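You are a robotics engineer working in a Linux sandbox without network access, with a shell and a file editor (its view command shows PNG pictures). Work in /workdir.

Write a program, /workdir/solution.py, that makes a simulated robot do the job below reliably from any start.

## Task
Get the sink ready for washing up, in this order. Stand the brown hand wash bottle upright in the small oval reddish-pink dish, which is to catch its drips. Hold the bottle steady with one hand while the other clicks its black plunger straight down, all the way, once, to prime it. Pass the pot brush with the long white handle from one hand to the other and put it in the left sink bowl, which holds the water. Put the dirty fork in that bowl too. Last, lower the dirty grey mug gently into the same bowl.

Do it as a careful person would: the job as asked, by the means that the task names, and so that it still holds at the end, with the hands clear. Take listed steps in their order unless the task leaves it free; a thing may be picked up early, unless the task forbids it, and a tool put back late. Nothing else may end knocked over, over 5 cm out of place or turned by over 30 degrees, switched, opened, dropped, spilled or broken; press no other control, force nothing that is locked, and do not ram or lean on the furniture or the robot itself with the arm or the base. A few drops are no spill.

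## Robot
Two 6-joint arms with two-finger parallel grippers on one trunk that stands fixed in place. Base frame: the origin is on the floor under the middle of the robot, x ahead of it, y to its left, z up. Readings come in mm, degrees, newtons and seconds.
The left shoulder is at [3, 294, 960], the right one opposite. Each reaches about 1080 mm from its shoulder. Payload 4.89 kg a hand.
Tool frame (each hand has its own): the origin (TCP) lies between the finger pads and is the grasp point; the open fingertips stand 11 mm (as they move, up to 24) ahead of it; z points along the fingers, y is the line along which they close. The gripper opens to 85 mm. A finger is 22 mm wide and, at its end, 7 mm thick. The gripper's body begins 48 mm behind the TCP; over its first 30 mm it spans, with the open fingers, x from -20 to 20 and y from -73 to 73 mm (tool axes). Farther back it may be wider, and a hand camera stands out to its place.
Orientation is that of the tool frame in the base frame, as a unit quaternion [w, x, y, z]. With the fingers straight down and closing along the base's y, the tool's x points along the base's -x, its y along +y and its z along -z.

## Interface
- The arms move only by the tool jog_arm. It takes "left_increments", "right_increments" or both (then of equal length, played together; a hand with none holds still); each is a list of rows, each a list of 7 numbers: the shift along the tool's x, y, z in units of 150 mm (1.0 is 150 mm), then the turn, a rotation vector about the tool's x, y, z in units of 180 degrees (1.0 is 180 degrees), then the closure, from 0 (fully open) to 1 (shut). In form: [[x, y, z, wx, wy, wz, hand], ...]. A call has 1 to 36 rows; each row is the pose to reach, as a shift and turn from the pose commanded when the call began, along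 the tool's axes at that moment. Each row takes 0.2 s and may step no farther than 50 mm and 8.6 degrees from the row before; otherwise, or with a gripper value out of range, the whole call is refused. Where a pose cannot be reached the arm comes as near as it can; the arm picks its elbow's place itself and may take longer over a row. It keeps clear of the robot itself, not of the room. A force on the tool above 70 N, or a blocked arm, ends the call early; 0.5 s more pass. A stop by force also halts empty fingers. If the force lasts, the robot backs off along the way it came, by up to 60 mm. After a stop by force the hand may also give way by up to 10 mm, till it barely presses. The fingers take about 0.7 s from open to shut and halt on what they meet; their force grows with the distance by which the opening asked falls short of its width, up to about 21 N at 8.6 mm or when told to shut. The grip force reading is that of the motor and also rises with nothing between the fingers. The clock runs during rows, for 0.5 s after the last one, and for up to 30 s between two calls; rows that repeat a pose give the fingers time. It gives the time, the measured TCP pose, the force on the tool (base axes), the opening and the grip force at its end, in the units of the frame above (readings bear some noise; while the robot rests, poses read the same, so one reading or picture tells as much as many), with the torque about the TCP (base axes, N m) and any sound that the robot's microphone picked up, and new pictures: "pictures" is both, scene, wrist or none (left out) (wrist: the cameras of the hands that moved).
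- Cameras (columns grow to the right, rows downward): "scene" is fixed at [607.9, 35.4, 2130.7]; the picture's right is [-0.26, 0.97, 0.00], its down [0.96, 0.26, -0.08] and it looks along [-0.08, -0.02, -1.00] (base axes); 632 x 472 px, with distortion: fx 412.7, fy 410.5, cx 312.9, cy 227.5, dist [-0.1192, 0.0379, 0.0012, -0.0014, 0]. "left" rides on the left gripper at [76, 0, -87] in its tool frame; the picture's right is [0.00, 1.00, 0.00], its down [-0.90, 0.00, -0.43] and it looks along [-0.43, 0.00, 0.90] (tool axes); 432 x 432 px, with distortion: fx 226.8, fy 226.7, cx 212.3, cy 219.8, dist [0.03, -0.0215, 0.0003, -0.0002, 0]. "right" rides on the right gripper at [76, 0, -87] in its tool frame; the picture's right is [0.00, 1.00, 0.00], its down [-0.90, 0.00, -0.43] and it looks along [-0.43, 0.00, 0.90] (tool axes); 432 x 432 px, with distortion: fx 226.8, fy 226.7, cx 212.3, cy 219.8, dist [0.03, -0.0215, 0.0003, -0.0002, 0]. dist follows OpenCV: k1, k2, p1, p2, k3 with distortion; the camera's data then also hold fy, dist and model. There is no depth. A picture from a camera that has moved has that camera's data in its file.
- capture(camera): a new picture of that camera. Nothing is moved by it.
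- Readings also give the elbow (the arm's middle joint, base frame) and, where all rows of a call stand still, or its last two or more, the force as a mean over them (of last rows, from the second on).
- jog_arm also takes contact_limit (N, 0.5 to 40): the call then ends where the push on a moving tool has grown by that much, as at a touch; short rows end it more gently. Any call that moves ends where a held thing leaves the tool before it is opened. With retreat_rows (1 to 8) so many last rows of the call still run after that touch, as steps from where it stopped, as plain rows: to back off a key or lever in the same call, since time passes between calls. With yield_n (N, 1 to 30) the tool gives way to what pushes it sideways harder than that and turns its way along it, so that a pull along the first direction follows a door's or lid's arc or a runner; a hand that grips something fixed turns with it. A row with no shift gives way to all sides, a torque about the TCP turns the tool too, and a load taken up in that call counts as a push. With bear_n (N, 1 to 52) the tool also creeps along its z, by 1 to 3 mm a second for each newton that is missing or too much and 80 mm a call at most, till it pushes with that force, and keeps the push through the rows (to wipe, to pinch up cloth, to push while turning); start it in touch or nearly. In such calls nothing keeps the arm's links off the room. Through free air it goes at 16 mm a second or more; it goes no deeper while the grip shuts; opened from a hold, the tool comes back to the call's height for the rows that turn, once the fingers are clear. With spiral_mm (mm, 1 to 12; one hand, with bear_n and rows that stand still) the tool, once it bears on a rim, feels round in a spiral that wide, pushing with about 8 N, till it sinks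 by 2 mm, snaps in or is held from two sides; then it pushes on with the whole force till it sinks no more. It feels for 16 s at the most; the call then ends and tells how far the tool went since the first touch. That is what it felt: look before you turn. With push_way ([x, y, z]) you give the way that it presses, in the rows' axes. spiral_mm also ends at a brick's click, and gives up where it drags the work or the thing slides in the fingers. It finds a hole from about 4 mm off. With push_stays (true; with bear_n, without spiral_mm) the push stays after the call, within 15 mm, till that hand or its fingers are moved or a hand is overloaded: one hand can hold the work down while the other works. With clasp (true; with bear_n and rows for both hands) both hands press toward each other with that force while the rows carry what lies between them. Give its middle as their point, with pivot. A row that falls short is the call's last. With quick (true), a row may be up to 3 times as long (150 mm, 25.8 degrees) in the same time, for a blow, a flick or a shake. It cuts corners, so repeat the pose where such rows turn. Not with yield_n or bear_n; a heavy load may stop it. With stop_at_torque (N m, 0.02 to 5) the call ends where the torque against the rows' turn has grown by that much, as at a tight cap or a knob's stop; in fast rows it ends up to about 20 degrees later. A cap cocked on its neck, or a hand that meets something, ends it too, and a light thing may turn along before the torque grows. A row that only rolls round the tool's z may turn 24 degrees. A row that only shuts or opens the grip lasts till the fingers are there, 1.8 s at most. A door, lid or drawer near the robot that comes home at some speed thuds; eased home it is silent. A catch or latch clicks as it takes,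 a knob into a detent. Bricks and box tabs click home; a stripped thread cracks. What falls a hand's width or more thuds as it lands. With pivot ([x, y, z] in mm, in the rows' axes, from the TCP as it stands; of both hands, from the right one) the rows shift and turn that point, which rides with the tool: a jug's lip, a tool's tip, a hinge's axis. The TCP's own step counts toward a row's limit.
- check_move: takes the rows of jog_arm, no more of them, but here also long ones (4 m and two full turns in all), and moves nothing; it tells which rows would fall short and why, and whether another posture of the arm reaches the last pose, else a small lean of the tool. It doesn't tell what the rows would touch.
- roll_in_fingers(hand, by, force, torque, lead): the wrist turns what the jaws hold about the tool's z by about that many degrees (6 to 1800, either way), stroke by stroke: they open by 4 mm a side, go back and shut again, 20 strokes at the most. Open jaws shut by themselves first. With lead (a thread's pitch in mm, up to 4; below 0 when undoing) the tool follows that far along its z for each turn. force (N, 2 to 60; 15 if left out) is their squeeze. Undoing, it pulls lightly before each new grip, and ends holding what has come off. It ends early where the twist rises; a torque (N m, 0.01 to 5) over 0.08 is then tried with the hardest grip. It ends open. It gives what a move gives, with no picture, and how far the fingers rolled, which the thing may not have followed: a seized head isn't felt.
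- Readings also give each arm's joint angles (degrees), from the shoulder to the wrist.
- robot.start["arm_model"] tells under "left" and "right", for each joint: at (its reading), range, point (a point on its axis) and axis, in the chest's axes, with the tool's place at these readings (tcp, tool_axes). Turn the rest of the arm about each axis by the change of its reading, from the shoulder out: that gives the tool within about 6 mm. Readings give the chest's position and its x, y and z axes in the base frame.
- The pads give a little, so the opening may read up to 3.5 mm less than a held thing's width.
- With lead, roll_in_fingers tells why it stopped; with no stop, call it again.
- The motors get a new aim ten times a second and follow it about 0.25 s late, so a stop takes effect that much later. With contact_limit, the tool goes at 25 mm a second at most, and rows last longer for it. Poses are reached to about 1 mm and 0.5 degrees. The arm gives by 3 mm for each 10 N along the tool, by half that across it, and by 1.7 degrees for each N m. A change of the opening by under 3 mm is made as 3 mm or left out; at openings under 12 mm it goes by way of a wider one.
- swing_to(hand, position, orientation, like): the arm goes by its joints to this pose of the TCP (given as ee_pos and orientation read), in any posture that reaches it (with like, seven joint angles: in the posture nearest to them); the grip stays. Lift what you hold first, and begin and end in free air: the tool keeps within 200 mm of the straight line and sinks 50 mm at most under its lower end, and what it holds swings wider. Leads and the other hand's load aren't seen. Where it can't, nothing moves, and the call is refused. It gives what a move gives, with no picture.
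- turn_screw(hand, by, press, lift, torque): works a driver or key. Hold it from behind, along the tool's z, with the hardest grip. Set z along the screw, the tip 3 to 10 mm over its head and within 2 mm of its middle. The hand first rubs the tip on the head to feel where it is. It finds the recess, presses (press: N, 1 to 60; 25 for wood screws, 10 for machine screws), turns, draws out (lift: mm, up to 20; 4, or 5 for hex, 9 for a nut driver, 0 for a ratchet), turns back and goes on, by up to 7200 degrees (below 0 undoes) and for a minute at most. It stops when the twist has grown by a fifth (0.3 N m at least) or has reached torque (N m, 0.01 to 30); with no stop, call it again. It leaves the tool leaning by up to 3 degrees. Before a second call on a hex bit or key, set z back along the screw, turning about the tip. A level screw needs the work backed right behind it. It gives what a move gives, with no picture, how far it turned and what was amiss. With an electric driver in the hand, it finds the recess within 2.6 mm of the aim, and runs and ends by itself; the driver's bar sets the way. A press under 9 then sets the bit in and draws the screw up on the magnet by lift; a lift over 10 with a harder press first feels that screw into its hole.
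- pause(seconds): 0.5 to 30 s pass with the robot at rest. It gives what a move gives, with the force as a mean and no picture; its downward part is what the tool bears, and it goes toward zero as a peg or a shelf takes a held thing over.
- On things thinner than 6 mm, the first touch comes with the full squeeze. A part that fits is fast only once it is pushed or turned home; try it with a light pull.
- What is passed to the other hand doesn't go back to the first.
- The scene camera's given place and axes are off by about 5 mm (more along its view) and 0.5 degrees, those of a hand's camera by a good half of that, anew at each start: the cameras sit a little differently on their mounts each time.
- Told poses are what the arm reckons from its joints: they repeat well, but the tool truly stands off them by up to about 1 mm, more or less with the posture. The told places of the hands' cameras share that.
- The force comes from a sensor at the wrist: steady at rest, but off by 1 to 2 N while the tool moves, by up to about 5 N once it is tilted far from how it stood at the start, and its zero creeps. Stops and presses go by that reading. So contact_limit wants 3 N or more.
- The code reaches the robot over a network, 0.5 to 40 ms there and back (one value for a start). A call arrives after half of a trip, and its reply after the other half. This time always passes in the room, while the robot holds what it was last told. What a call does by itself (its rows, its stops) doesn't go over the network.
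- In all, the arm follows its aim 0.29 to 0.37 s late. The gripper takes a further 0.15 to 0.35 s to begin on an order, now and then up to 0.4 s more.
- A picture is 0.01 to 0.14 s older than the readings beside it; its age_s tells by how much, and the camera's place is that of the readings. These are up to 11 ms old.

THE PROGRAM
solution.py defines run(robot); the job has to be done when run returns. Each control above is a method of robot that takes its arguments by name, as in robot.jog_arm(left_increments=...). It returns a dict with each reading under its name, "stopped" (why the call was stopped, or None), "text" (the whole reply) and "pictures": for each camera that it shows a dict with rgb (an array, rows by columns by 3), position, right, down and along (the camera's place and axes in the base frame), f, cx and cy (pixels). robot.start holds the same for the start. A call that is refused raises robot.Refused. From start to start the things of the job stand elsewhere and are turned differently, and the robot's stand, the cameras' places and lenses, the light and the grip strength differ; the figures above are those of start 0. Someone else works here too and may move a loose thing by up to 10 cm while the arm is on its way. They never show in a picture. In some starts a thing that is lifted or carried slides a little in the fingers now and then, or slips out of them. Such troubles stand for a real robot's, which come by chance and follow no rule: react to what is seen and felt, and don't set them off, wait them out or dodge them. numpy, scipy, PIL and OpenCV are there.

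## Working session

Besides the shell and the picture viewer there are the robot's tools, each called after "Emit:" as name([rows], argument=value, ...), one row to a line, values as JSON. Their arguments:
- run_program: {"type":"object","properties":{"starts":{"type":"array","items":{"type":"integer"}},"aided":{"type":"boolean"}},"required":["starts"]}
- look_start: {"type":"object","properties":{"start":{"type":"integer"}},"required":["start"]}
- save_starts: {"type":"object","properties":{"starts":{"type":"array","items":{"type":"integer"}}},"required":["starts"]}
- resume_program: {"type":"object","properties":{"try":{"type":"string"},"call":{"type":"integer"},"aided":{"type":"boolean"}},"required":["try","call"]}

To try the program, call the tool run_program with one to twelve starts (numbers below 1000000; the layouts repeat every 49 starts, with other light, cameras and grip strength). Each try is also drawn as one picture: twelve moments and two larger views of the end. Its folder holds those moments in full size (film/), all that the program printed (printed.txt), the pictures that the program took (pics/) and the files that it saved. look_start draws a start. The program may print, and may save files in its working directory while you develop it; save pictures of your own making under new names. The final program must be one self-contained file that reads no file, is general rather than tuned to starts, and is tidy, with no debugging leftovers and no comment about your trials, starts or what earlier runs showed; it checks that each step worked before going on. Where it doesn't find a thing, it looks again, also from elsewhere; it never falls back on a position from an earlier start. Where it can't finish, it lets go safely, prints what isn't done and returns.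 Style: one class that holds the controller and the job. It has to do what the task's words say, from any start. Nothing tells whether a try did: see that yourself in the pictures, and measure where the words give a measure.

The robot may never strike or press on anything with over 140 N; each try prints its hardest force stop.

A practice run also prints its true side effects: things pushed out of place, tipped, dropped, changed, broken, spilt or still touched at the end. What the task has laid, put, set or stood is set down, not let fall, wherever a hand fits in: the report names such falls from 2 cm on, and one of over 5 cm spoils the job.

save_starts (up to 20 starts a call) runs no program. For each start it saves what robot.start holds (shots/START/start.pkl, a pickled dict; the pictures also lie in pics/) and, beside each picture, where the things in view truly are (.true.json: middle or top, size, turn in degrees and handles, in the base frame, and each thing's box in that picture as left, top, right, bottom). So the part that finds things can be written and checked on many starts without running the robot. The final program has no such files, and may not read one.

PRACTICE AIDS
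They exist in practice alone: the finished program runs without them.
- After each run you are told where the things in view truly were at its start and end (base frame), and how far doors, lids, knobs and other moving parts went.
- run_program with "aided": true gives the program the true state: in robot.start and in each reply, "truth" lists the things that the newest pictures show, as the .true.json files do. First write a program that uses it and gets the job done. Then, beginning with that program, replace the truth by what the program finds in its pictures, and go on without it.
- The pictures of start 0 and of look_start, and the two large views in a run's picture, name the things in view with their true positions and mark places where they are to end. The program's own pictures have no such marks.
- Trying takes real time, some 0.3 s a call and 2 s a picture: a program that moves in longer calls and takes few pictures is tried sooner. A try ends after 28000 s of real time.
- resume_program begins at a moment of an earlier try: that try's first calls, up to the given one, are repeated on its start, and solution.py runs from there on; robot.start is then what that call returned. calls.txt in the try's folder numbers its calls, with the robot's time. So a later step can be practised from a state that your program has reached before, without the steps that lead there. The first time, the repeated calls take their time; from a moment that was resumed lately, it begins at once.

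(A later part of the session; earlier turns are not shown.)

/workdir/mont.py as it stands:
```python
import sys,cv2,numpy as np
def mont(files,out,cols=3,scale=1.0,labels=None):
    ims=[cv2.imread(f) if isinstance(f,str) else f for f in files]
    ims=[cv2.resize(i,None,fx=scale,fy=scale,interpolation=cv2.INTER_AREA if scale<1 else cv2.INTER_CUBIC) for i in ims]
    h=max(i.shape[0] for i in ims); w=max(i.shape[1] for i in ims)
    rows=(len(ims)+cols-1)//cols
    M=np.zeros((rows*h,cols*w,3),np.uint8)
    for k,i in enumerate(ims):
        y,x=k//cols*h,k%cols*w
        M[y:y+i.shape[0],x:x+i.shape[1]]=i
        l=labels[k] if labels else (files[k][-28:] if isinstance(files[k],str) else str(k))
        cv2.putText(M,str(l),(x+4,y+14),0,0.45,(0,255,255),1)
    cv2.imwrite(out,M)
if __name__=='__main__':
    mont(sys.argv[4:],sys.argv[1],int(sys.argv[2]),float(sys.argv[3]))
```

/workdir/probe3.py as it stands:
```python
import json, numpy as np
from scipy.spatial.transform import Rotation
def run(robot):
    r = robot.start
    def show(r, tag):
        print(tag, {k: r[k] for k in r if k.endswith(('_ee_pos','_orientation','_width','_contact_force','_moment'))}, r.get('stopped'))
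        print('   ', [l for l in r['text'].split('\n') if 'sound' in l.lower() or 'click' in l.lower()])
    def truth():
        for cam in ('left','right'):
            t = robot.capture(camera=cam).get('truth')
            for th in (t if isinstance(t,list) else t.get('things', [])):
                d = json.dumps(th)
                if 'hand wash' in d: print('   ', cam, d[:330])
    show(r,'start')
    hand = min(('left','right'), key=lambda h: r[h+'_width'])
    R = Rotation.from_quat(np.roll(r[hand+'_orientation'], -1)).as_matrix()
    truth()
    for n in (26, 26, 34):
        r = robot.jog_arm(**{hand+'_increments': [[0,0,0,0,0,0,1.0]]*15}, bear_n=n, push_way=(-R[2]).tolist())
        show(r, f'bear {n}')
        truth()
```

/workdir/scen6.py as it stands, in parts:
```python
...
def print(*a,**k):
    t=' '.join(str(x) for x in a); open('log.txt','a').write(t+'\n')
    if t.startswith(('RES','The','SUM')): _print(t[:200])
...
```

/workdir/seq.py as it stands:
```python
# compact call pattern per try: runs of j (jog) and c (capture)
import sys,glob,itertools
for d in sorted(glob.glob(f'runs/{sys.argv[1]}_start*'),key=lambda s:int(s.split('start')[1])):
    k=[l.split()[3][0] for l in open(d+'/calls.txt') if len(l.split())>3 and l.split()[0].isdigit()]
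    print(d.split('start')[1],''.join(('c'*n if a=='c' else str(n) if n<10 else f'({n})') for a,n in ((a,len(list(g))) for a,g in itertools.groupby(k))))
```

Emit:
run_program(starts=[152,153,154,155,156,158,159,160,161,162,164,165])

```text
start 152: the program ran to its end; ended at 388 s after 147 calls; force stops 0; side effects: none; picture: runs/048_start152/film.png
truly, at the start (base frame, mm): hand wash bottle middle [831.0, 141.0, 1007.0], turned 86.0 degrees; trinket dish middle [346.0, 378.0, 919.0], turned -31.0 degrees; black hand wash pump middle [834.0, 141.0, 1122.0], slid to -0.0 (shut 0.0, open 12.0); pot brush middle [589.0, -522.0, 770.0], turned 12.0 degrees; left sink bowl top [588.0, -45.0, 751.0], turned -90.0 degrees; dirty fork middle [317.0, -509.0, 921.0], turned 94.0 degrees; dirty mug middle [363.0, 523.0, 957.0], turned 88.0 degrees; tap spout middle [746.0, -298.0, 1314.0], turned to 0.0 degrees (shut 0.0, open -75.0); pull-down spray head middle [630.0, -403.0, 1108.0], slid to -0.0 (shut 0.0, open 60.0)
truly, at the end (base frame, mm): hand wash bottle middle [347.0, 379.0, 1007.0], turned 141.0 degrees; trinket dish middle [346.0, 378.0, 919.0], turned -31.0 degrees; black hand wash pump middle [349.0, 380.0, 1122.0], slid to -0.0 (shut 0.0, open 12.0); pot brush middle [602.0, 30.0, 804.0], turned 34.0 degrees; left sink bowl top [588.0, -45.0, 751.0], turned -90.0 degrees; dirty mug middle [536.0, -134.0, 798.0], turned -12.0 degrees; pull-down spray head middle [630.0, -403.0, 1108.0], slid to -0.0 (shut 0.0, open 60.0); vinegar jug cap middle [476.0, -869.0, 1219.0], turned -89.0 degrees
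truly, parts that move: black hand wash pump slides from 0 (shut) to 12 (open) mm: -0 at the start, -0 to 12 on the way, -0 at the end; tap spout turns from 0 (shut) to -75 (open) degrees: 0 at the start, 0 to 0 on the way, 0 at the end; pull-down spray head slides from 0 (shut) to 60 (open) mm: -0 at the start, -0 to -0 on the way, -0 at the end; utensil drawer slides from 0 (shut) to 400 (open) mm: 0 at the start, 0 to 0 on the way, 0 at the end; grey hand soap pump slides from 0 (shut) to 12 (open) mm: -0 at the start, -0 to -0 on the way, -0 at the end; tap lever turns from 0 (shut) to 40 (open) degrees: 0 at the start, 0 to 0 on the way, 0 at the end; tap heat collar turns from 0 (shut) to 60 (open) degrees: 0 at the start, 0 to 0 on the way, 0 at the end; soap dispenser pump slides from 0 (shut) to 14 (open) mm: -0 at the start, -0 to -0 on the way, -0 at the end
Done: stand the bottle in the dish
Done: prime the pump
Done: pass the brush into the left bowl
Done: put the fork into the left bowl
Done: lower the mug into the left bowl
Done: see that the bottle still stands in the dish

start 153: the program ran to its end; ended at 393 s after 152 calls; force stops 0; side effects: none; picture: runs/048_start153/film.png
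truly, at the start (base frame, mm): hand wash bottle middle [819.0, 98.0, 1007.0], turned -61.0 degrees; trinket dish middle [303.0, 279.0, 919.0], turned 80.0 degrees; black hand wash pump middle [817.0, 97.0, 1122.0], slid to -0.0 (shut 0.0, open 12.0); pot brush middle [589.0, -572.0, 770.0], turned 12.0 degrees; left sink bowl top [588.0, -95.0, 751.0], turned -90.0 degrees; dirty fork middle [277.0, -141.0, 921.0], turned 93.0 degrees; dirty mug middle [327.0, 567.0, 957.0], turned -135.0 degrees; cutlery holder middle [664.0, 205.0, 995.0], turned -90.0 degrees; baking pan middle [772.0, 295.0, 1120.0], turned -90.0 degrees; dish rack middle [655.0, 326.0, 1012.0], turned -90.0 degrees
truly, at the end (base frame, mm): hand wash bottle middle [308.0, 277.0, 1007.0], turned -73.0 degrees; trinket dish middle [303.0, 279.0, 919.0], turned 80.0 degrees; black hand wash pump middle [305.0, 276.0, 1122.0], slid to -0.0 (shut 0.0, open 12.0); pot brush middle [601.0, -26.0, 804.0], turned 34.0 degrees; left sink bowl top [588.0, -95.0, 751.0], turned -90.0 degrees; dirty mug middle [538.0, -182.0, 798.0], turned 1.0 degrees; pull-down spray head middle [630.0, -453.0, 1108.0], slid to -0.0 (shut 0.0, open 60.0); tap spout middle [746.0, -348.0, 1314.0], turned to 0.0 degrees (shut 0.0, open -75.0)
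truly, parts that move: black hand wash pump slides from 0 (shut) to 12 (open) mm: -0 at the start, -0 to 12 on the way, -0 at the end; pull-down spray head slides from 0 (shut) to 60 (open) mm: -0 at the start, -0 to -0 on the way, -0 at the end; tap spout turns from 0 (shut) to -75 (open) degrees: 0 at the start, 0 to 0 on the way, 0 at the end; grey hand soap pump slides from 0 (shut) to 12 (open) mm: -0 at the start, -0 to -0 on the way, -0 at the end; utensil drawer slides from 0 (shut) to 400 (open) mm: 0 at the start, 0 to 0 on the way, 0 at the end; soap dispenser pump slides from 0 (shut) to 14 (open) mm: -0 at the start, -0 to -0 on the way, -0 at the end; tap lever turns from 0 (shut) to 40 (open) degrees: 0 at the start, 0 to 0 on the way, 0 at the end; tap heat collar turns from 0 (shut) to 60 (open) degrees: 0 at the start, 0 to 0 on the way, 0 at the end
Done: stand the bottle in the dish
Done: prime the pump
Done: pass the brush into the left bowl
Done: put the fork into the left bowl
Done: lower the mug into the left bowl
Done: see that the bottle still stands in the dish

start 154: the program ran to its end; ended at 398 s after 144 calls; force stops 0; side effects: none; picture: runs/048_start154/film.png
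truly, at the start (base frame, mm): hand wash bottle middle [952.0, 136.0, 1007.0], turned -134.0 degrees; trinket dish middle [425.0, 258.0, 919.0], turned -114.0 degrees; black hand wash pump middle [950.0, 138.0, 1122.0], slid to -0.0 (shut 0.0, open 12.0); pot brush middle [689.0, -522.0, 770.0], turned 12.0 degrees; left sink bowl top [688.0, -45.0, 751.0], turned -90.0 degrees; dirty fork middle [401.0, -167.0, 921.0], turned -84.0 degrees; dirty mug middle [558.0, 676.0, 957.0], turned 63.0 degrees
truly, at the end (base frame, mm): hand wash bottle middle [421.0, 261.0, 1007.0], turned -108.0 degrees; trinket dish middle [425.0, 258.0, 919.0], turned -114.0 degrees; black hand wash pump middle [419.0, 262.0, 1122.0], slid to -0.0 (shut 0.0, open 12.0); pot brush middle [682.0, 10.0, 804.0], turned 34.0 degrees; left sink bowl top [688.0, -45.0, 751.0], turned -90.0 degrees; dirty mug middle [589.0, -122.0, 798.0], turned -29.0 degrees; vinegar jug cap middle [576.0, -869.0, 1219.0], turned -89.0 degrees; big plastic cup middle [426.0, -878.0, 1052.0], turned -45.0 degrees; big plastic cup middle [426.0, -878.0, 1032.0], turned -113.0 degrees; big plastic cup middle [426.0, -878.0, 1012.0], turned -90.0 degrees; cleaning vinegar jug middle [572.0, -891.0, 1067.0], turned -89.0 degrees
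truly, parts that move: black hand wash pump slides from 0 (shut) to 12 (open) mm: -0 at the start, -0 to 12 on the way, -0 at the end; utensil drawer slides from 0 (shut) to 400 (open) mm: 0 at the start, 0 to 0 on the way, 0 at the end; grey hand soap pump slides from 0 (shut) to 12 (open) mm: -0 at the start, -0 to -0 on the way, -0 at the end; pull-down spray head slides from 0 (shut) to 60 (open) mm: -0 at the start, -0 to -0 on the way, -0 at the end; tap spout turns from 0 (shut) to -75 (open) degrees: 0 at the start, 0 to 0 on the way, 0 at the end; tap lever turns from 0 (shut) to 40 (open) degrees: 0 at the start, 0 to 0 on the way, 0 at the end; tap heat collar turns from 0 (shut) to 60 (open) degrees: 0 at the start, 0 to 0 on the way, 0 at the end; soap dispenser pump slides from 0 (shut) to 14 (open) mm: -0 at the start, -0 to -0 on the way, -0 at the end
Done: stand the bottle in the dish
Done: prime the pump
Done: pass the brush into the left bowl
Done: put the fork into the left bowl
Done: lower the mug into the left bowl
Done: see that the bottle still stands in the dish

start 155: the program ran to its end; ended at 387 s after 152 calls; force stops 0; side effects: none; picture: runs/048_start155/film.png
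truly, at the start (base frame, mm): hand wash bottle middle [972.0, -65.0, 1007.0], turned 126.0 degrees; trinket dish middle [432.0, 108.0, 919.0], turned -49.0 degrees; black hand wash pump middle [974.0, -64.0, 1122.0], slid to -0.0 (shut 0.0, open 12.0); pot brush middle [689.0, -722.0, 770.0], turned 12.0 degrees; left sink bowl top [688.0, -245.0, 751.0], turned -90.0 degrees; dirty fork middle [416.0, -582.0, 921.0], turned -102.0 degrees; dirty mug middle [485.0, 499.0, 957.0], turned 168.0 degrees
truly, at the end (base frame, mm): hand wash bottle middle [428.0, 113.0, 1007.0], turned -179.0 degrees; trinket dish middle [432.0, 108.0, 919.0], turned -49.0 degrees; black hand wash pump middle [428.0, 115.0, 1122.0], slid to -0.0 (shut 0.0, open 12.0); pot brush middle [704.0, -192.0, 804.0], turned 49.0 degrees; left sink bowl top [688.0, -245.0, 751.0], turned -90.0 degrees; dirty mug middle [595.0, -345.0, 799.0], turned -115.0 degrees; pull-down spray head middle [730.0, -603.0, 1108.0], slid to -0.0 (shut 0.0, open 60.0)
truly, parts that move: black hand wash pump slides from 0 (shut) to 12 (open) mm: -0 at the start, -0 to 12 on the way, -0 at the end; pull-down spray head slides from 0 (shut) to 60 (open) mm: -0 at the start, -0 to -0 on the way, -0 at the end; utensil drawer slides from 0 (shut) to 400 (open) mm: 0 at the start, 0 to 0 on the way, 0 at the end; grey hand soap pump slides from 0 (shut) to 12 (open) mm: -0 at the start, -0 to -0 on the way, -0 at the end; tap spout turns from 0 (shut) to -75 (open) degrees: 0 at the start, 0 to 0 on the way, 0 at the end; soap dispenser pump slides from 0 (shut) to 14 (open) mm: -0 at the start, -0 to -0 on the way, -0 at the end; tap lever turns from 0 (shut) to 40 (open) degrees: 0 at the start, 0 to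 0 on the way, 0 at the end; tap heat collar turns from 0 (shut) to 60 (open) degrees: 0 at the start, 0 to 0 on the way, 0 at the end
Done: stand the bottle in the dish
Done: prime the pump
Done: pass the brush into the left bowl
Done: put the fork into the left bowl
Done: lower the mug into the left bowl
Done: see that the bottle still stands in the dish

start 156: the program ran to its end; ended at 392 s after 150 calls; force stops 0; side effects: none; picture: runs/048_start156/film.png
truly, at the start (base frame, mm): hand wash bottle middle [871.0, 37.0, 1007.0], turned 44.0 degrees; trinket dish middle [328.0, 208.0, 919.0], turned -2.0 degrees; black hand wash pump middle [873.0, 35.0, 1122.0], slid to -0.0 (shut 0.0, open 12.0); pot brush middle [589.0, -622.0, 770.0], turned 12.0 degrees; left sink bowl top [588.0, -145.0, 751.0], turned -90.0 degrees; dirty fork middle [288.0, -483.0, 921.0], turned 74.0 degrees; dirty mug middle [317.0, 502.0, 957.0], turned 30.0 degrees
truly, at the end (base frame, mm): hand wash bottle middle [326.0, 210.0, 1007.0], turned 46.0 degrees; trinket dish middle [328.0, 208.0, 919.0], turned -2.0 degrees; black hand wash pump middle [328.0, 209.0, 1122.0], slid to -0.0 (shut 0.0, open 12.0); pot brush middle [584.0, -96.0, 804.0], turned 33.0 degrees; left sink bowl top [588.0, -145.0, 751.0], turned -90.0 degrees; dirty mug middle [526.0, -232.0, 798.0], turned 175.0 degrees; pull-down spray head middle [630.0, -503.0, 1108.0], slid to -0.0 (shut 0.0, open 60.0); tap spout middle [746.0, -398.0, 1314.0], turned to 0.0 degrees (shut 0.0, open -75.0)
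truly, parts that move: black hand wash pump slides from 0 (shut) to 12 (open) mm: -0 at the start, -0 to 12 on the way, -0 at the end; pull-down spray head slides from 0 (shut) to 60 (open) mm: -0 at the start, -0 to -0 on the way, -0 at the end; tap spout turns from 0 (shut) to -75 (open) degrees: 0 at the start, 0 to 0 on the way, 0 at the end; utensil drawer slides from 0 (shut) to 400 (open) mm: 0 at the start, 0 to 0 on the way, 0 at the end; grey hand soap pump slides from 0 (shut) to 12 (open) mm: -0 at the start, -0 to -0 on the way, -0 at the end; soap dispenser pump slides from 0 (shut) to 14 (open) mm: -0 at the start, -0 to -0 on the way, -0 at the end; tap heat collar turns from 0 (shut) to 60 (open) degrees: 0 at the start, 0 to 0 on the way, 0 at the end; tap lever turns from 0 (shut) to 40 (open) degrees: 0 at the start, 0 to 0 on the way, 0 at the end
Done: stand the bottle in the dish
Done: prime the pump
Done: pass the brush into the left bowl
Done: put the fork into the left bowl
Done: lower the mug into the left bowl
Done: see that the bottle still stands in the dish

start 158: the program ran to its end; ended at 387 s after 143 calls; force stops 0; side effects: none; picture: runs/048_start158/film.png
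truly, at the start (base frame, mm): hand wash bottle middle [856.0, 150.0, 1007.0], turned -102.0 degrees; trinket dish middle [303.0, 324.0, 919.0], turned -94.0 degrees; black hand wash pump middle [854.0, 150.0, 1122.0], slid to -0.0 (shut 0.0, open 12.0); pot brush middle [589.0, -522.0, 770.0], turned 12.0 degrees; left sink bowl top [588.0, -45.0, 751.0], turned -90.0 degrees; dirty fork middle [277.0, -429.0, 921.0], turned 98.0 degrees; dirty mug middle [466.0, 662.0, 957.0], turned 60.0 degrees; cutlery holder middle [664.0, 255.0, 995.0], turned -90.0 degrees; baking pan middle [772.0, 345.0, 1120.0], turned -90.0 degrees; tap spout middle [746.0, -298.0, 1314.0], turned to 0.0 degrees (shut 0.0, open -75.0); dish rack middle [655.0, 376.0, 1012.0], turned -90.0 degrees
truly, at the end (base frame, mm): hand wash bottle middle [296.0, 319.0, 1007.0], turned -44.0 degrees; trinket dish middle [300.0, 323.0, 919.0], turned -96.0 degrees; black hand wash pump middle [295.0, 317.0, 1122.0], slid to -0.0 (shut 0.0, open 12.0); pot brush middle [605.0, 32.0, 804.0], turned 33.0 degrees; dirty mug middle [513.0, -112.0, 798.0], turned 118.0 degrees; pull-down spray head middle [630.0, -403.0, 1108.0], slid to -0.0 (shut 0.0, open 60.0); vinegar jug cap middle [476.0, -869.0, 1219.0], turned -89.0 degrees
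truly, parts that move: black hand wash pump slides from 0 (shut) to 12 (open) mm: -0 at the start, -0 to 12 on the way, -0 at the end; tap spout turns from 0 (shut) to -75 (open) degrees: 0 at the start, 0 to 0 on the way, 0 at the end; pull-down spray head slides from 0 (shut) to 60 (open) mm: -0 at the start, -0 to -0 on the way, -0 at the end; grey hand soap pump slides from 0 (shut) to 12 (open) mm: -0 at the start, -0 to -0 on the way, -0 at the end; utensil drawer slides from 0 (shut) to 400 (open) mm: 0 at the start, 0 to 0 on the way, 0 at the end; soap dispenser pump slides from 0 (shut) to 14 (open) mm: -0 at the start, -0 to -0 on the way, -0 at the end; tap heat collar turns from 0 (shut) to 60 (open) degrees: 0 at the start, 0 to 0 on the way, 0 at the end; tap lever turns from 0 (shut) to 40 (open) degrees: 0 at the start, 0 to 0 on the way, 0 at the end
Done: stand the bottle in the dish
Done: prime the pump
Done: pass the brush into the left bowl
Done: put the fork into the left bowl
Done: lower the mug into the left bowl
Done: see that the bottle still stands in the dish

start 159: the program ran to its end; ended at 530 s after 180 calls; force stops 0; side effects: none; picture: runs/048_start159/film.png
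truly, at the start (base frame, mm): hand wash bottle middle [847.0, -56.0, 1007.0], turned -108.0 degrees; trinket dish middle [319.0, 60.0, 919.0], turned -161.0 degrees; black hand wash pump middle [845.0, -55.0, 1122.0], slid to -0.0 (shut 0.0, open 12.0); pot brush middle [589.0, -722.0, 770.0], turned 12.0 degrees; left sink bowl top [588.0, -245.0, 751.0], turned -90.0 degrees; dirty fork middle [307.0, -307.0, 921.0], turned -70.0 degrees; dirty mug middle [352.0, 516.0, 957.0], turned 173.0 degrees; cutlery holder middle [664.0, 55.0, 995.0], turned -90.0 degrees
truly, at the end (base frame, mm): hand wash bottle middle [319.0, 57.0, 1007.0], turned -28.0 degrees; trinket dish middle [319.0, 60.0, 919.0], turned -161.0 degrees; black hand wash pump middle [318.0, 54.0, 1122.0], slid to -0.0 (shut 0.0, open 12.0); pot brush middle [600.0, -287.0, 789.0], turned -43.0 degrees; left sink bowl top [588.0, -245.0, 751.0], turned -90.0 degrees; dirty mug middle [495.0, -158.0, 798.0], turned 111.0 degrees; pull-down spray head middle [630.0, -603.0, 1108.0], slid to -0.0 (shut 0.0, open 60.0); tap spout middle [746.0, -498.0, 1314.0], turned to 0.0 degrees (shut 0.0, open -75.0)
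truly, parts that move: black hand wash pump slides from 0 (shut) to 12 (open) mm: -0 at the start, -0 to 9.6 on the way, -0 at the end; pull-down spray head slides from 0 (shut) to 60 (open) mm: -0 at the start, -0 to -0 on the way, -0 at the end; tap spout turns from 0 (shut) to -75 (open) degrees: 0 at the start, 0 to 0 on the way, 0 at the end; utensil drawer slides from 0 (shut) to 400 (open) mm: 0 at the start, 0 to 0 on the way, 0 at the end; grey hand soap pump slides from 0 (shut) to 12 (open) mm: -0 at the start, -0 to -0 on the way, -0 at the end; tap lever turns from 0 (shut) to 40 (open) degrees: 0 at the start, 0 to 0 on the way, 0 at the end; tap heat collar turns from 0 (shut) to 60 (open) degrees: 0 at the start, 0 to 0 on the way, 0 at the end; soap dispenser pump slides from 0 (shut) to 14 (open) mm: -0 at the start, -0 to -0 on the way, -0 at the end
Done: stand the bottle in the dish
Done: prime the pump
The brush has slipped from the right hand.
Done: pass the brush into the left bowl
Done: put the fork into the left bowl
Done: lower the mug into the left bowl
Done: see that the bottle still stands in the dish

start 160: the program ran to its end; ended at 389 s after 144 calls; force stops 0; side effects: none; picture: runs/048_start160/film.png
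truly, at the start (base frame, mm): hand wash bottle middle [881.0, 92.0, 1007.0], turned 163.0 degrees; trinket dish middle [383.0, 202.0, 919.0], turned 76.0 degrees; black hand wash pump middle [882.0, 94.0, 1122.0], slid to -0.0 (shut 0.0, open 12.0); pot brush middle [639.0, -572.0, 770.0], turned 12.0 degrees; left sink bowl top [638.0, -95.0, 751.0], turned -90.0 degrees; dirty fork middle [360.0, -433.0, 922.0], turned -109.0 degrees; dirty mug middle [359.0, 431.0, 957.0], turned -112.0 degrees
truly, at the end (base frame, mm): hand wash bottle middle [387.0, 207.0, 1007.0], turned -110.0 degrees; trinket dish middle [383.0, 202.0, 919.0], turned 76.0 degrees; black hand wash pump middle [384.0, 208.0, 1122.0], slid to -0.0 (shut 0.0, open 12.0); pot brush middle [655.0, -47.0, 804.0], turned 49.0 degrees; left sink bowl top [638.0, -95.0, 751.0], turned -90.0 degrees; dirty mug middle [585.0, -187.0, 798.0], turned -16.0 degrees; vinegar jug cap middle [526.0, -919.0, 1219.0], turned -89.0 degrees; big plastic cup middle [376.0, -928.0, 1052.0], turned -45.0 degrees; big plastic cup middle [376.0, -928.0, 1032.0], turned -113.0 degrees; big plastic cup middle [376.0, -928.0, 1012.0], turned -90.0 degrees; cleaning vinegar jug middle [522.0, -941.0, 1067.0], turned -89.0 degrees; pull-down spray head middle [680.0, -453.0, 1108.0], slid to -0.0 (shut 0.0, open 60.0)
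truly, parts that move: black hand wash pump slides from 0 (shut) to 12 (open) mm: -0 at the start, -0 to 12 on the way, -0 at the end; pull-down spray head slides from 0 (shut) to 60 (open) mm: -0 at the start, -0 to -0 on the way, -0 at the end; utensil drawer slides from 0 (shut) to 400 (open) mm: 0 at the start, 0 to 0 on the way, 0 at the end; grey hand soap pump slides from 0 (shut) to 12 (open) mm: -0 at the start, -0 to -0 on the way, -0 at the end; tap spout turns from 0 (shut) to -75 (open) degrees: 0 at the start, 0 to 0 on the way, 0 at the end; soap dispenser pump slides from 0 (shut) to 14 (open) mm: -0 at the start, -0 to -0 on the way, -0 at the end; tap lever turns from 0 (shut) to 40 (open) degrees: 0 at the start, 0 to 0 on the way, 0 at the end; tap heat collar turns from 0 (shut) to 60 (open) degrees: 0 at the start, 0 to 0 on the way, 0 at the end
Done: stand the bottle in the dish
Done: prime the pump
Done: pass the brush into the left bowl
Done: put the fork into the left bowl
Done: lower the mug into the left bowl
Done: see that the bottle still stands in the dish

start 161: the program ran to its end; ended at 395 s after 146 calls; force stops 0; side effects: none; picture: runs/048_start161/film.png
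truly, at the start (base frame, mm): hand wash bottle middle [920.0, 109.0, 1007.0], turned 94.0 degrees; trinket dish middle [434.0, 374.0, 919.0], turned -110.0 degrees; black hand wash pump middle [923.0, 109.0, 1122.0], slid to -0.0 (shut 0.0, open 12.0); pot brush middle [689.0, -572.0, 770.0], turned 12.0 degrees; left sink bowl top [688.0, -95.0, 751.0], turned -90.0 degrees; dirty fork middle [404.0, -445.0, 921.0], turned 84.0 degrees; dirty mug middle [439.0, 635.0, 957.0], turned 66.0 degrees
truly, at the end (base frame, mm): hand wash bottle middle [431.0, 379.0, 1007.0], turned 103.0 degrees; trinket dish middle [434.0, 374.0, 919.0], turned -110.0 degrees; black hand wash pump middle [434.0, 380.0, 1122.0], slid to -0.0 (shut 0.0, open 12.0); pot brush middle [708.0, -20.0, 804.0], turned 33.0 degrees; left sink bowl top [688.0, -95.0, 751.0], turned -90.0 degrees; dirty mug middle [616.0, -165.0, 798.0], turned 122.0 degrees; big plastic cup middle [426.0, -928.0, 1052.0], turned -45.0 degrees; big plastic cup middle [426.0, -928.0, 1032.0], turned -113.0 degrees; big plastic cup middle [426.0, -928.0, 1012.0], turned -90.0 degrees; cleaning vinegar jug middle [572.0, -941.0, 1067.0], turned -89.0 degrees
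truly, parts that move: black hand wash pump slides from 0 (shut) to 12 (open) mm: -0 at the start, -0 to 12 on the way, -0 at the end; utensil drawer slides from 0 (shut) to 400 (open) mm: 0 at the start, 0 to 0 on the way, 0 at the end; grey hand soap pump slides from 0 (shut) to 12 (open) mm: -0 at the start, -0 to -0 on the way, -0 at the end; pull-down spray head slides from 0 (shut) to 60 (open) mm: -0 at the start, -0 to -0 on the way, -0 at the end; tap spout turns from 0 (shut) to -75 (open) degrees: 0 at the start, 0 to 0 on the way, 0 at the end; soap dispenser pump slides from 0 (shut) to 14 (open) mm: -0 at the start, -0 to -0 on the way, -0 at the end; tap lever turns from 0 (shut) to 40 (open) degrees: 0 at the start, 0 to 0 on the way, 0 at the end; tap heat collar turns from 0 (shut) to 60 (open) degrees: 0 at the start, 0 to 0 on the way, 0 at the end
Done: stand the bottle in the dish
Done: prime the pump
Done: pass the brush into the left bowl
Done: put the fork into the left bowl
Done: lower the mug into the left bowl
Done: see that the bottle still stands in the dish

start 162: the program ran to its end; ended at 373 s after 144 calls; force stops 0; side effects: none; picture: runs/048_start162/film.png
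truly, at the start (base frame, mm): hand wash bottle middle [845.0, 91.0, 1007.0], turned -92.0 degrees; trinket dish middle [332.0, 310.0, 919.0], turned -98.0 degrees; black hand wash pump middle [842.0, 91.0, 1122.0], slid to -0.0 (shut 0.0, open 12.0); pot brush middle [589.0, -572.0, 770.0], turned 12.0 degrees; left sink bowl top [588.0, -95.0, 751.0], turned -90.0 degrees; dirty fork middle [328.0, -383.0, 921.0], turned 91.0 degrees; dirty mug middle [452.0, 629.0, 957.0], turned -64.0 degrees; cutlery holder middle [664.0, 205.0, 995.0], turned -90.0 degrees; baking pan middle [772.0, 295.0, 1120.0], turned -90.0 degrees; dish rack middle [655.0, 326.0, 1012.0], turned -90.0 degrees
truly, at the end (base frame, mm): hand wash bottle middle [327.0, 310.0, 1007.0], turned -31.0 degrees; trinket dish middle [332.0, 310.0, 919.0], turned -98.0 degrees; black hand wash pump middle [326.0, 307.0, 1122.0], slid to -0.0 (shut 0.0, open 12.0); pot brush middle [604.0, -45.0, 804.0], turned 34.0 degrees; left sink bowl top [588.0, -95.0, 751.0], turned -90.0 degrees; dirty mug middle [532.0, -185.0, 798.0], turned 19.0 degrees; pull-down spray head middle [630.0, -453.0, 1108.0], slid to -0.0 (shut 0.0, open 60.0); tap spout middle [746.0, -348.0, 1314.0], turned to 0.0 degrees (shut 0.0, open -75.0)
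truly, parts that move: black hand wash pump slides from 0 (shut) to 12 (open) mm: -0 at the start, -0 to 10.1 on the way, -0 at the end; pull-down spray head slides from 0 (shut) to 60 (open) mm: -0 at the start, -0 to -0 on the way, -0 at the end; tap spout turns from 0 (shut) to -75 (open) degrees: 0 at the start, 0 to 0 on the way, 0 at the end; grey hand soap pump slides from 0 (shut) to 12 (open) mm: -0 at the start, -0 to -0 on the way, -0 at the end; utensil drawer slides from 0 (shut) to 400 (open) mm: 0 at the start, 0 to 0 on the way, 0 at the end; soap dispenser pump slides from 0 (shut) to 14 (open) mm: -0 at the start, -0 to -0 on the way, -0 at the end; tap lever turns from 0 (shut) to 40 (open) degrees: 0 at the start, 0 to 0 on the way, 0 at the end; tap heat collar turns from 0 (shut) to 60 (open) degrees: 0 at the start, 0 to 0 on the way, 0 at the end
Done: stand the bottle in the dish
Done: prime the pump
Done: pass the brush into the left bowl
Done: put the fork into the left bowl
Done: lower the mug into the left bowl
Done: see that the bottle still stands in the dish

start 164: the program ran to its end; ended at 399 s after 145 calls; force stops 0; side effects: none; picture: runs/048_start164/film.png
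truly, at the start (base frame, mm): hand wash bottle middle [936.0, 35.0, 1007.0], turned 135.0 degrees; trinket dish middle [396.0, 33.0, 919.0], turned -107.0 degrees; black hand wash pump middle [938.0, 37.0, 1122.0], slid to -0.0 (shut 0.0, open 12.0); pot brush middle [689.0, -622.0, 770.0], turned 12.0 degrees; left sink bowl top [688.0, -145.0, 751.0], turned -90.0 degrees; dirty fork middle [409.0, -262.0, 921.0], turned 87.0 degrees; dirty mug middle [427.0, 336.0, 957.0], turned 32.0 degrees
truly, at the end (base frame, mm): hand wash bottle middle [397.0, 27.0, 1007.0], turned -113.0 degrees; trinket dish middle [396.0, 33.0, 919.0], turned -107.0 degrees; black hand wash pump middle [395.0, 28.0, 1122.0], slid to -0.0 (shut 0.0, open 12.0); pot brush middle [704.0, -72.0, 804.0], turned 33.0 degrees; left sink bowl top [688.0, -145.0, 751.0], turned -90.0 degrees; dirty mug middle [617.0, -216.0, 798.0], turned 120.0 degrees; big plastic cup middle [426.0, -978.0, 1052.0], turned -45.0 degrees; big plastic cup middle [426.0, -978.0, 1032.0], turned -113.0 degrees; big plastic cup middle [426.0, -978.0, 1012.0], turned -90.0 degrees
truly, parts that move: black hand wash pump slides from 0 (shut) to 12 (open) mm: -0 at the start, -0 to 12 on the way, -0 at the end; utensil drawer slides from 0 (shut) to 400 (open) mm: 0 at the start, 0 to 0 on the way, 0 at the end; grey hand soap pump slides from 0 (shut) to 12 (open) mm: -0 at the start, -0 to -0 on the way, -0 at the end; pull-down spray head slides from 0 (shut) to 60 (open) mm: -0 at the start, -0 to -0 on the way, -0 at the end; tap spout turns from 0 (shut) to -75 (open) degrees: 0 at the start, 0 to 0 on the way, 0 at the end; soap dispenser pump slides from 0 (shut) to 14 (open) mm: -0 at the start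, -0 to -0 on the way, -0 at the end; tap heat collar turns from 0 (shut) to 60 (open) degrees: 0 at the start, 0 to 0 on the way, 0 at the end; tap lever turns from 0 (shut) to 40 (open) degrees: 0 at the start, 0 to 0 on the way, 0 at the end
Done: stand the bottle in the dish
Done: prime the pump
Done: pass the brush into the left bowl
Done: put the fork into the left bowl
Done: lower the mug into the left bowl
Done: see that the bottle still stands in the dish

start 165: the program ran to its end; ended at 397 s after 145 calls; force stops 0; side effects: none; picture: runs/048_start165/film.png
truly, at the start (base frame, mm): hand wash bottle middle [905.0, 56.0, 1007.0], turned 107.0 degrees; trinket dish middle [424.0, 227.0, 919.0], turned 28.0 degrees; black hand wash pump middle [907.0, 57.0, 1122.0], slid to -0.0 (shut 0.0, open 12.0); pot brush middle [689.0, -622.0, 770.0], turned 12.0 degrees; left sink bowl top [688.0, -145.0, 751.0], turned -90.0 degrees; dirty fork middle [398.0, -282.0, 921.0], turned -77.0 degrees; dirty mug middle [465.0, 469.0, 957.0], turned -77.0 degrees
truly, at the end (base frame, mm): hand wash bottle middle [420.0, 226.0, 1007.0], turned 81.0 degrees; trinket dish middle [424.0, 227.0, 919.0], turned 28.0 degrees; black hand wash pump middle [423.0, 226.0, 1122.0], slid to -0.0 (shut 0.0, open 12.0); pot brush middle [685.0, -89.0, 804.0], turned 33.0 degrees; dirty mug middle [639.0, -220.0, 798.0], turned 17.0 degrees; vinegar jug cap middle [576.0, -969.0, 1219.0], turned -89.0 degrees; big plastic cup middle [426.0, -978.0, 1052.0], turned -45.0 degrees; big plastic cup middle [426.0, -978.0, 1032.0], turned -113.0 degrees; big plastic cup middle [426.0, -978.0, 1012.0], turned -90.0 degrees
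truly, parts that move: black hand wash pump slides from 0 (shut) to 12 (open) mm: -0 at the start, -0 to 12 on the way, -0 at the end; utensil drawer slides from 0 (shut) to 400 (open) mm: 0 at the start, 0 to 0 on the way, 0 at the end; grey hand soap pump slides from 0 (shut) to 12 (open) mm: -0 at the start, -0 to -0 on the way, -0 at the end; pull-down spray head slides from 0 (shut) to 60 (open) mm: -0 at the start, -0 to -0 on the way, -0 at the end; tap spout turns from 0 (shut) to -75 (open) degrees: 0 at the start, 0 to 0 on the way, 0 at the end; tap lever turns from 0 (shut) to 40 (open) degrees: 0 at the start, 0 to 0 on the way, 0 at the end; tap heat collar turns from 0 (shut) to 60 (open) degrees: 0 at the start, 0 to 0 on the way, 0 at the end; soap dispenser pump slides from 0 (shut) to 14 (open) mm: -0 at the start, -0 to -0 on the way, -0 at the end
Done: stand the bottle in the dish
Done: prime the pump
Done: pass the brush into the left bowl
Done: put the fork into the left bowl
Done: lower the mug into the left bowl
Done: see that the bottle still stands in the dish
```

```bash
cd /workdir; for s in 159 162; do echo == $s; sed -n 50,85p runs/048_start$s/calls.txt | tr '\n' ';'; echo; done; python3 seq.py 048 | grep "^159\|^162"
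```

```text
== 159
50 110.8 s jog_arm;51 113.2 s jog_arm;52 118.5 s jog_arm;53 120.1 s jog_arm;54 120.2 s capture;55 120.5 s capture;56 120.8 s capture;57 121.1 s capture;58 126.6 s jog_arm;59 132.0 s jog_arm;60 132.0 s capture;61 135.7 s jog_arm;62 135.8 s capture;63 138.9 s jog_arm;64 138.9 s capture;65 140.9 s jog_arm;66 142.9 s jog_arm;67 146.4 s jog_arm;68 149.1 s jog_arm;69 155.7 s jog_arm;70 158.2 s jog_arm;71 161.6 s jog_arm;72 163.4 s jog_arm;73 165.8 s jog_arm;74 176.4 s jog_arm;75 176.4 s capture;76 203.8 s jog_arm;77 211.3 s jog_arm;78 216.3 s jog_arm;79 216.3 s capture;80 220.3 s jog_arm;81 220.3 s capture;82 223.8 s jog_arm;83 223.8 s capture;84 226.4 s jog_arm;85 227.8 s jog_arm;
== 162
50 94.5 s capture;51 94.9 s capture;52 100.8 s jog_arm;53 106.6 s jog_arm;54 106.6 s capture;55 110.2 s jog_arm;56 110.2 s capture;57 113.3 s jog_arm;58 113.3 s capture;59 115.6 s jog_arm;60 117.4 s jog_arm;61 120.4 s jog_arm;62 122.8 s jog_arm;63 129.4 s jog_arm;64 131.9 s jog_arm;65 134.9 s jog_arm;66 136.3 s jog_arm;67 138.7 s jog_arm;68 148.3 s jog_arm;69 153.8 s jog_arm;70 153.8 s capture;71 172.4 s jog_arm;72 178.4 s jog_arm;73 178.4 s capture;74 182.6 s jog_arm;75 182.6 s capture;76 186.1 s jog_arm;77 186.2 s capture;78 188.7 s jog_arm;79 190.1 s jog_arm;80 191.9 s jog_arm;81 193.6 s jog_arm;82 201.3 s jog_arm;83 205.7 s jog_arm;84 210.2 s jog_arm;85 210.2 s capture;
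159 ccc2c1c2c1c2c2c2c2c2c1c1c5ccc1ccc2ccc4cccc2c1c1c(10)c3c1c1c7c2c3c4c1c1c5cc(11)c3c2c1c1c(10)cc2c2c1c1c(14)ccc1cc1
162 ccc2c1c1c2c2c1c3c1c1c5ccc1ccc2ccc4cccc2c1c1c(11)c2c1c1c7cc(11)c2c2c1c1c8cc2c2c1c1c9ccc1cc1
```

```bash
cd /workdir && cat > probe4.py <<'EOF'
import json, numpy as np
from scipy.spatial.transform import Rotation
def run(robot):
    r = robot.start
    def show(r, tag):
        print(tag, {k: r[k] for k in r if k.endswith(('_ee_pos','_orientation','_width','_contact_force','_moment'))}, r.get('stopped'))
        for h in ('left','right'):
            R = Rotation.from_quat(np.roll(r[h+'_orientation'], -1)).as_matrix()
            print('   ', h, 'z', R[:,2].round(2), 'y', R[:,1].round(2), 'heading', np.degrees(np.arctan2(R[1,2],R[0,2])).round(), 'dip', np.degrees(np.arcsin(-R[2,2])).round())
    show(r,'start')
    for cam in ('left','right','scene'):
        c = robot.capture(camera=cam); t = c.get('truth')
        for th in (t if isinstance(t,list) else t.get('things', [])):
            d = json.dumps(th)
            if 'hand wash' in d and cam!='scene': print('   ', cam, d[:330])
    print(r['text'])
EOF
cp probe4.py solution.py
```

```text
(no output)
```

Emit:
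resume_program(try="048_start159", call=69, aided=true)

```text
start 159: the program ran to its end; ended at 156 s after 3 calls; force stops 0; side effects: amber soap is still touched; amber pump is still touched; picture: runs/049_start159/film.png
truly, at the start (base frame, mm): hand wash bottle middle [847.0, -56.0, 1007.0], turned -108.0 degrees; trinket dish middle [319.0, 60.0, 919.0], turned -161.0 degrees; black hand wash pump middle [845.0, -55.0, 1122.0], slid to -0.0 (shut 0.0, open 12.0); pot brush middle [589.0, -722.0, 770.0], turned 12.0 degrees; left sink bowl top [588.0, -245.0, 751.0], turned -90.0 degrees; dirty fork middle [307.0, -307.0, 921.0], turned -70.0 degrees; dirty mug middle [352.0, 516.0, 957.0], turned 173.0 degrees; cutlery holder middle [664.0, 55.0, 995.0], turned -90.0 degrees
truly, at the end (base frame, mm): hand wash bottle middle [320.0, 57.0, 1007.0], turned -28.0 degrees; trinket dish middle [319.0, 60.0, 919.0], turned -161.0 degrees; black hand wash pump middle [319.0, 55.0, 1113.0], slid to 9.6 (shut 0.0, open 12.0); pot brush middle [589.0, -722.0, 770.0], turned 12.0 degrees; left sink bowl top [588.0, -245.0, 751.0], turned -90.0 degrees; dirty fork middle [307.0, -307.0, 921.0], turned -70.0 degrees; dirty mug middle [352.0, 516.0, 957.0], turned 173.0 degrees; cutlery holder middle [664.0, 55.0, 995.0], turned -90.0 degrees; dish rack middle [655.0, 176.0, 1012.0], turned -90.0 degrees; dish rack drip tray middle [655.0, 176.0, 918.0], turned -90.0 degrees; utensil drawer middle [457.0, 276.0, 748.0], slid to 0.0 (shut 0.0, open 400.0)
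truly, parts that move: black hand wash pump slides from 0 (shut) to 12 (open) mm: -0 at the start, -0 to 9.6 on the way, 9.6 at the end; pull-down spray head slides from 0 (shut) to 60 (open) mm: -0 at the start, -0 to -0 on the way, -0 at the end; tap spout turns from 0 (shut) to -75 (open) degrees: 0 at the start, 0 to 0 on the way, 0 at the end; utensil drawer slides from 0 (shut) to 400 (open) mm: 0 at the start, 0 to 0 on the way, 0 at the end; grey hand soap pump slides from 0 (shut) to 12 (open) mm: -0 at the start, -0 to -0 on the way, -0 at the end; tap lever turns from 0 (shut) to 40 (open) degrees: 0 at the start, 0 to 0 on the way, 0 at the end
start {'left_ee_pos': [322.4, 58.2, 1144.6], 'left_orientation': [0.003, 0.0, 1.0, 0.002], 'left_contact_force': [-1.0, 2.8, 25.9], 'left_moment': [0.0, 0.02, 0.01], 'left_width': 0.0, 'right_ee_pos': [317.3, 56.0, 1086.6], 'right_orientation': [0.562, -0.202, 0.789, 0.145], 'right_contact_force': [3.2, 1.4, -1.7], 'right_moment': [0.27, -0.43, -0.18], 'right_width': 26.5} None
    left z [ 0.01  0.   -1.  ] y [-0.  1.  0.] heading 34.0 dip 90.0
    right z [ 0.83  0.46 -0.33] y [-0.48  0.88  0.  ] heading 29.0 dip 19.0
    left {"name": "hand wash bottle", "centre": [320.0, 57.0, 1007.0], "size": [49.0, 41.0, 187.0], "yaw": -28.0, "tilt": 0, "foot_top_z": [914.0, 1101.0]}
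    left {"name": "black hand wash pump", "centre": [319.0, 55.0, 1113.0], "handles": [[320.0, 58.0, 1122.0]], "moves": "slides", "axis": [0.0, 0.0, -1.0], "now": 9.6, "shut_open": [0.0, 12.0]}
    right {"name": "hand wash bottle", "centre": [320.0, 57.0, 1007.0], "size": [49.0, 41.0, 187.0], "yaw": -28.0, "tilt": 0, "foot_top_z": [914.0, 1101.0]}
    right {"name": "black hand wash pump", "centre": [319.0, 55.0, 1113.0], "handles": [[320.0, 58.0, 1122.0]], "moves": "slides", "axis": [0.0, 0.0, -1.0], "now": 9.6, "shut_open": [0.0, 12.0]}
t: 155.7
left_ee_pos: [322.4, 58.2, 1144.6]
left_orientation: [0.003, 0.0, 1.0, 0.002]
left_contact_force: [-1.0, 2.8, 25.9]
left_mean force: [-1.08, 2.17, 22.62]
left_moment: [0.0, 0.02, 0.01]
left_width: 0.0
left_grip_force: 32.4
left_joint angles: [36.8, -8.8, 0.0, 97.9, 89.1, 90.3, 36.8]
left_elbow: [3.9, 453.0, 1380.1]
right_ee_pos: [317.3, 56.0, 1086.6]
right_orientation: [0.562, -0.202, 0.789, 0.145]
right_contact_force: [3.2, 1.4, -1.7]
right_mean force: [3.15, 1.38, -1.77]
right_moment: [0.27, -0.43, -0.18]
right_width: 26.5
right_grip_force: 42.1
right_joint angles: [59.9, 8.7, 0.0, 133.0, 209.8, 119.1, 11.1]
right_elbow: [86.1, -360.8, 1380.1]
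left joints allow a turn about the tool's z of: [210.0, -130.0]
chest position: [-0.3, -0.0, 960.2]
chest axes: [[1.0, 0.0, 0.0002], [0.0, 1.0, 0.0], [-0.0002, 0.0, 1.0]]
```

Emit:
resume_program(try="048_start162", call=63, aided=true)

```text
start 162: the program ran to its end; ended at 130 s after 3 calls; force stops 0; side effects: amber soap is still touched; amber pump is still touched; picture: runs/050_start162/film.png
truly, at the start (base frame, mm): hand wash bottle middle [845.0, 91.0, 1007.0], turned -92.0 degrees; trinket dish middle [332.0, 310.0, 919.0], turned -98.0 degrees; black hand wash pump middle [842.0, 91.0, 1122.0], slid to -0.0 (shut 0.0, open 12.0); pot brush middle [589.0, -572.0, 770.0], turned 12.0 degrees; left sink bowl top [588.0, -95.0, 751.0], turned -90.0 degrees; dirty fork middle [328.0, -383.0, 921.0], turned 91.0 degrees; dirty mug middle [452.0, 629.0, 957.0], turned -64.0 degrees; cutlery holder middle [664.0, 205.0, 995.0], turned -90.0 degrees; baking pan middle [772.0, 295.0, 1120.0], turned -90.0 degrees; dish rack middle [655.0, 326.0, 1012.0], turned -90.0 degrees
truly, at the end (base frame, mm): hand wash bottle middle [328.0, 310.0, 1007.0], turned -31.0 degrees; trinket dish middle [332.0, 310.0, 919.0], turned -98.0 degrees; black hand wash pump middle [327.0, 309.0, 1112.0], slid to 10.2 (shut 0.0, open 12.0); pot brush middle [589.0, -572.0, 770.0], turned 12.0 degrees; left sink bowl top [588.0, -95.0, 751.0], turned -90.0 degrees; dirty fork middle [328.0, -383.0, 921.0], turned 91.0 degrees; dirty mug middle [452.0, 629.0, 957.0], turned -64.0 degrees; dish rack middle [655.0, 326.0, 1012.0], turned -90.0 degrees; cutlery holder middle [664.0, 205.0, 995.0], turned -90.0 degrees; dish rack drip tray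 middle [655.0, 326.0, 918.0], turned -90.0 degrees; baking pan middle [772.0, 295.0, 1120.0], turned -90.0 degrees
truly, parts that move: black hand wash pump slides from 0 (shut) to 12 (open) mm: -0 at the start, -0 to 10.2 on the way, 10.2 at the end; pull-down spray head slides from 0 (shut) to 60 (open) mm: -0 at the start, -0 to -0 on the way, -0 at the end; tap spout turns from 0 (shut) to -75 (open) degrees: 0 at the start, 0 to 0 on the way, 0 at the end; grey hand soap pump slides from 0 (shut) to 12 (open) mm: -0 at the start, -0 to -0 on the way, -0 at the end
start {'left_ee_pos': [328.6, 311.9, 1144.4], 'left_orientation': [0.001, 0.502, 0.865, 0.003], 'left_contact_force': [-1.5, 2.7, 27.1], 'left_moment': [-0.12, 0.06, 0.0], 'left_width': 0.0, 'right_ee_pos': [327.5, 304.5, 1087.9], 'right_orientation': [0.429, -0.551, 0.6, 0.39], 'right_contact_force': [1.0, 1.9, -2.1], 'right_moment': [0.66, -0.25, -0.18], 'right_width': 26.4} None
    left z [ 0.  0. -1.] y [0.87 0.5  0.01] heading 41.0 dip 90.0
    right z [ 0.09  0.94 -0.33] y [-1.    0.09 -0.  ] heading 85.0 dip 19.0
    left {"name": "hand wash bottle", "centre": [328.0, 310.0, 1007.0], "size": [49.0, 41.0, 187.0], "yaw": -31.0, "tilt": 0, "foot_top_z": [914.0, 1101.0]}
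    left {"name": "black hand wash pump", "centre": [327.0, 309.0, 1112.0], "handles": [[328.0, 311.0, 1122.0]], "moves": "slides", "axis": [0.0, -0.01, -1.0], "now": 10.2, "shut_open": [0.0, 12.0]}
    right {"name": "hand wash bottle", "centre": [328.0, 310.0, 1007.0], "size": [49.0, 41.0, 187.0], "yaw": -31.0, "tilt": 0, "foot_top_z": [914.0, 1101.0]}
    right {"name": "black hand wash pump", "centre": [327.0, 309.0, 1112.0], "handles": [[328.0, 311.0, 1122.0]], "moves": "slides", "axis": [0.0, -0.01, -1.0], "now": 10.2, "shut_open": [0.0, 12.0]}
t: 129.4
left_ee_pos: [328.6, 311.9, 1144.4]
left_orientation: [0.001, 0.502, 0.865, 0.003]
left_contact_force: [-1.5, 2.7, 27.1]
left_mean force: [-1.99, 1.89, 22.54]
left_moment: [-0.12, 0.06, 0.0]
left_width: 0.0
left_grip_force: 22.9
left_joint angles: [-5.5, -32.8, 0.0, 112.8, 80.3, 90.2, -65.8]
left_elbow: [-167.9, 391.0, 1317.0]
right_ee_pos: [327.5, 304.5, 1087.9]
right_orientation: [0.429, -0.551, 0.6, 0.39]
right_contact_force: [1.0, 1.9, -2.1]
right_mean force: [0.76, 2.09, -2.14]
right_moment: [0.66, -0.25, -0.18]
right_width: 26.4
right_grip_force: 32.8
right_joint angles: [49.6, 28.7, 0.0, 102.4, 198.1, 57.0, -13.2]
right_elbow: [186.9, -259.9, 1333.0]
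left joints allow a turn about the tool's z of: [110.0, -240.0]
chest position: [-0.2, -0.1, 960.0]
chest axes: [[1.0, 0.0, 0.0002], [0.0, 1.0, 0.0002], [-0.0002, -0.0002, 1.0]]
```

```bash
cd /workdir && cp solution_v10.py solution.py; ls runs/049_start159/pics runs/050_start162/pics; python3 - <<'EOF'
import cv2,glob
from mont import mont
ims=[];L=[]
for d in ('049_start159','050_start162'):
    for cam in ('right','left'):
        f=sorted(glob.glob(f'runs/{d}/pics/*_{cam}.png'))[-1]
        im=cv2.imread(f)[150:390,92:332]
        im=(255*(im/255.)**0.55).astype('uint8')
        ims.append(cv2.resize(im,(720,720),interpolation=cv2.INTER_CUBIC));L.append(d+' '+cam)
mont(ims,'v/m.png',2,1,L)
EOF
```

```text
runs/049_start159/pics:
091_left.json
091_left.png
092_right.json
092_right.png
093_scene.json
093_scene.png

runs/050_start162/pics:
084_left.json
084_left.png
085_right.json
085_right.png
086_scene.json
086_scene.png
```

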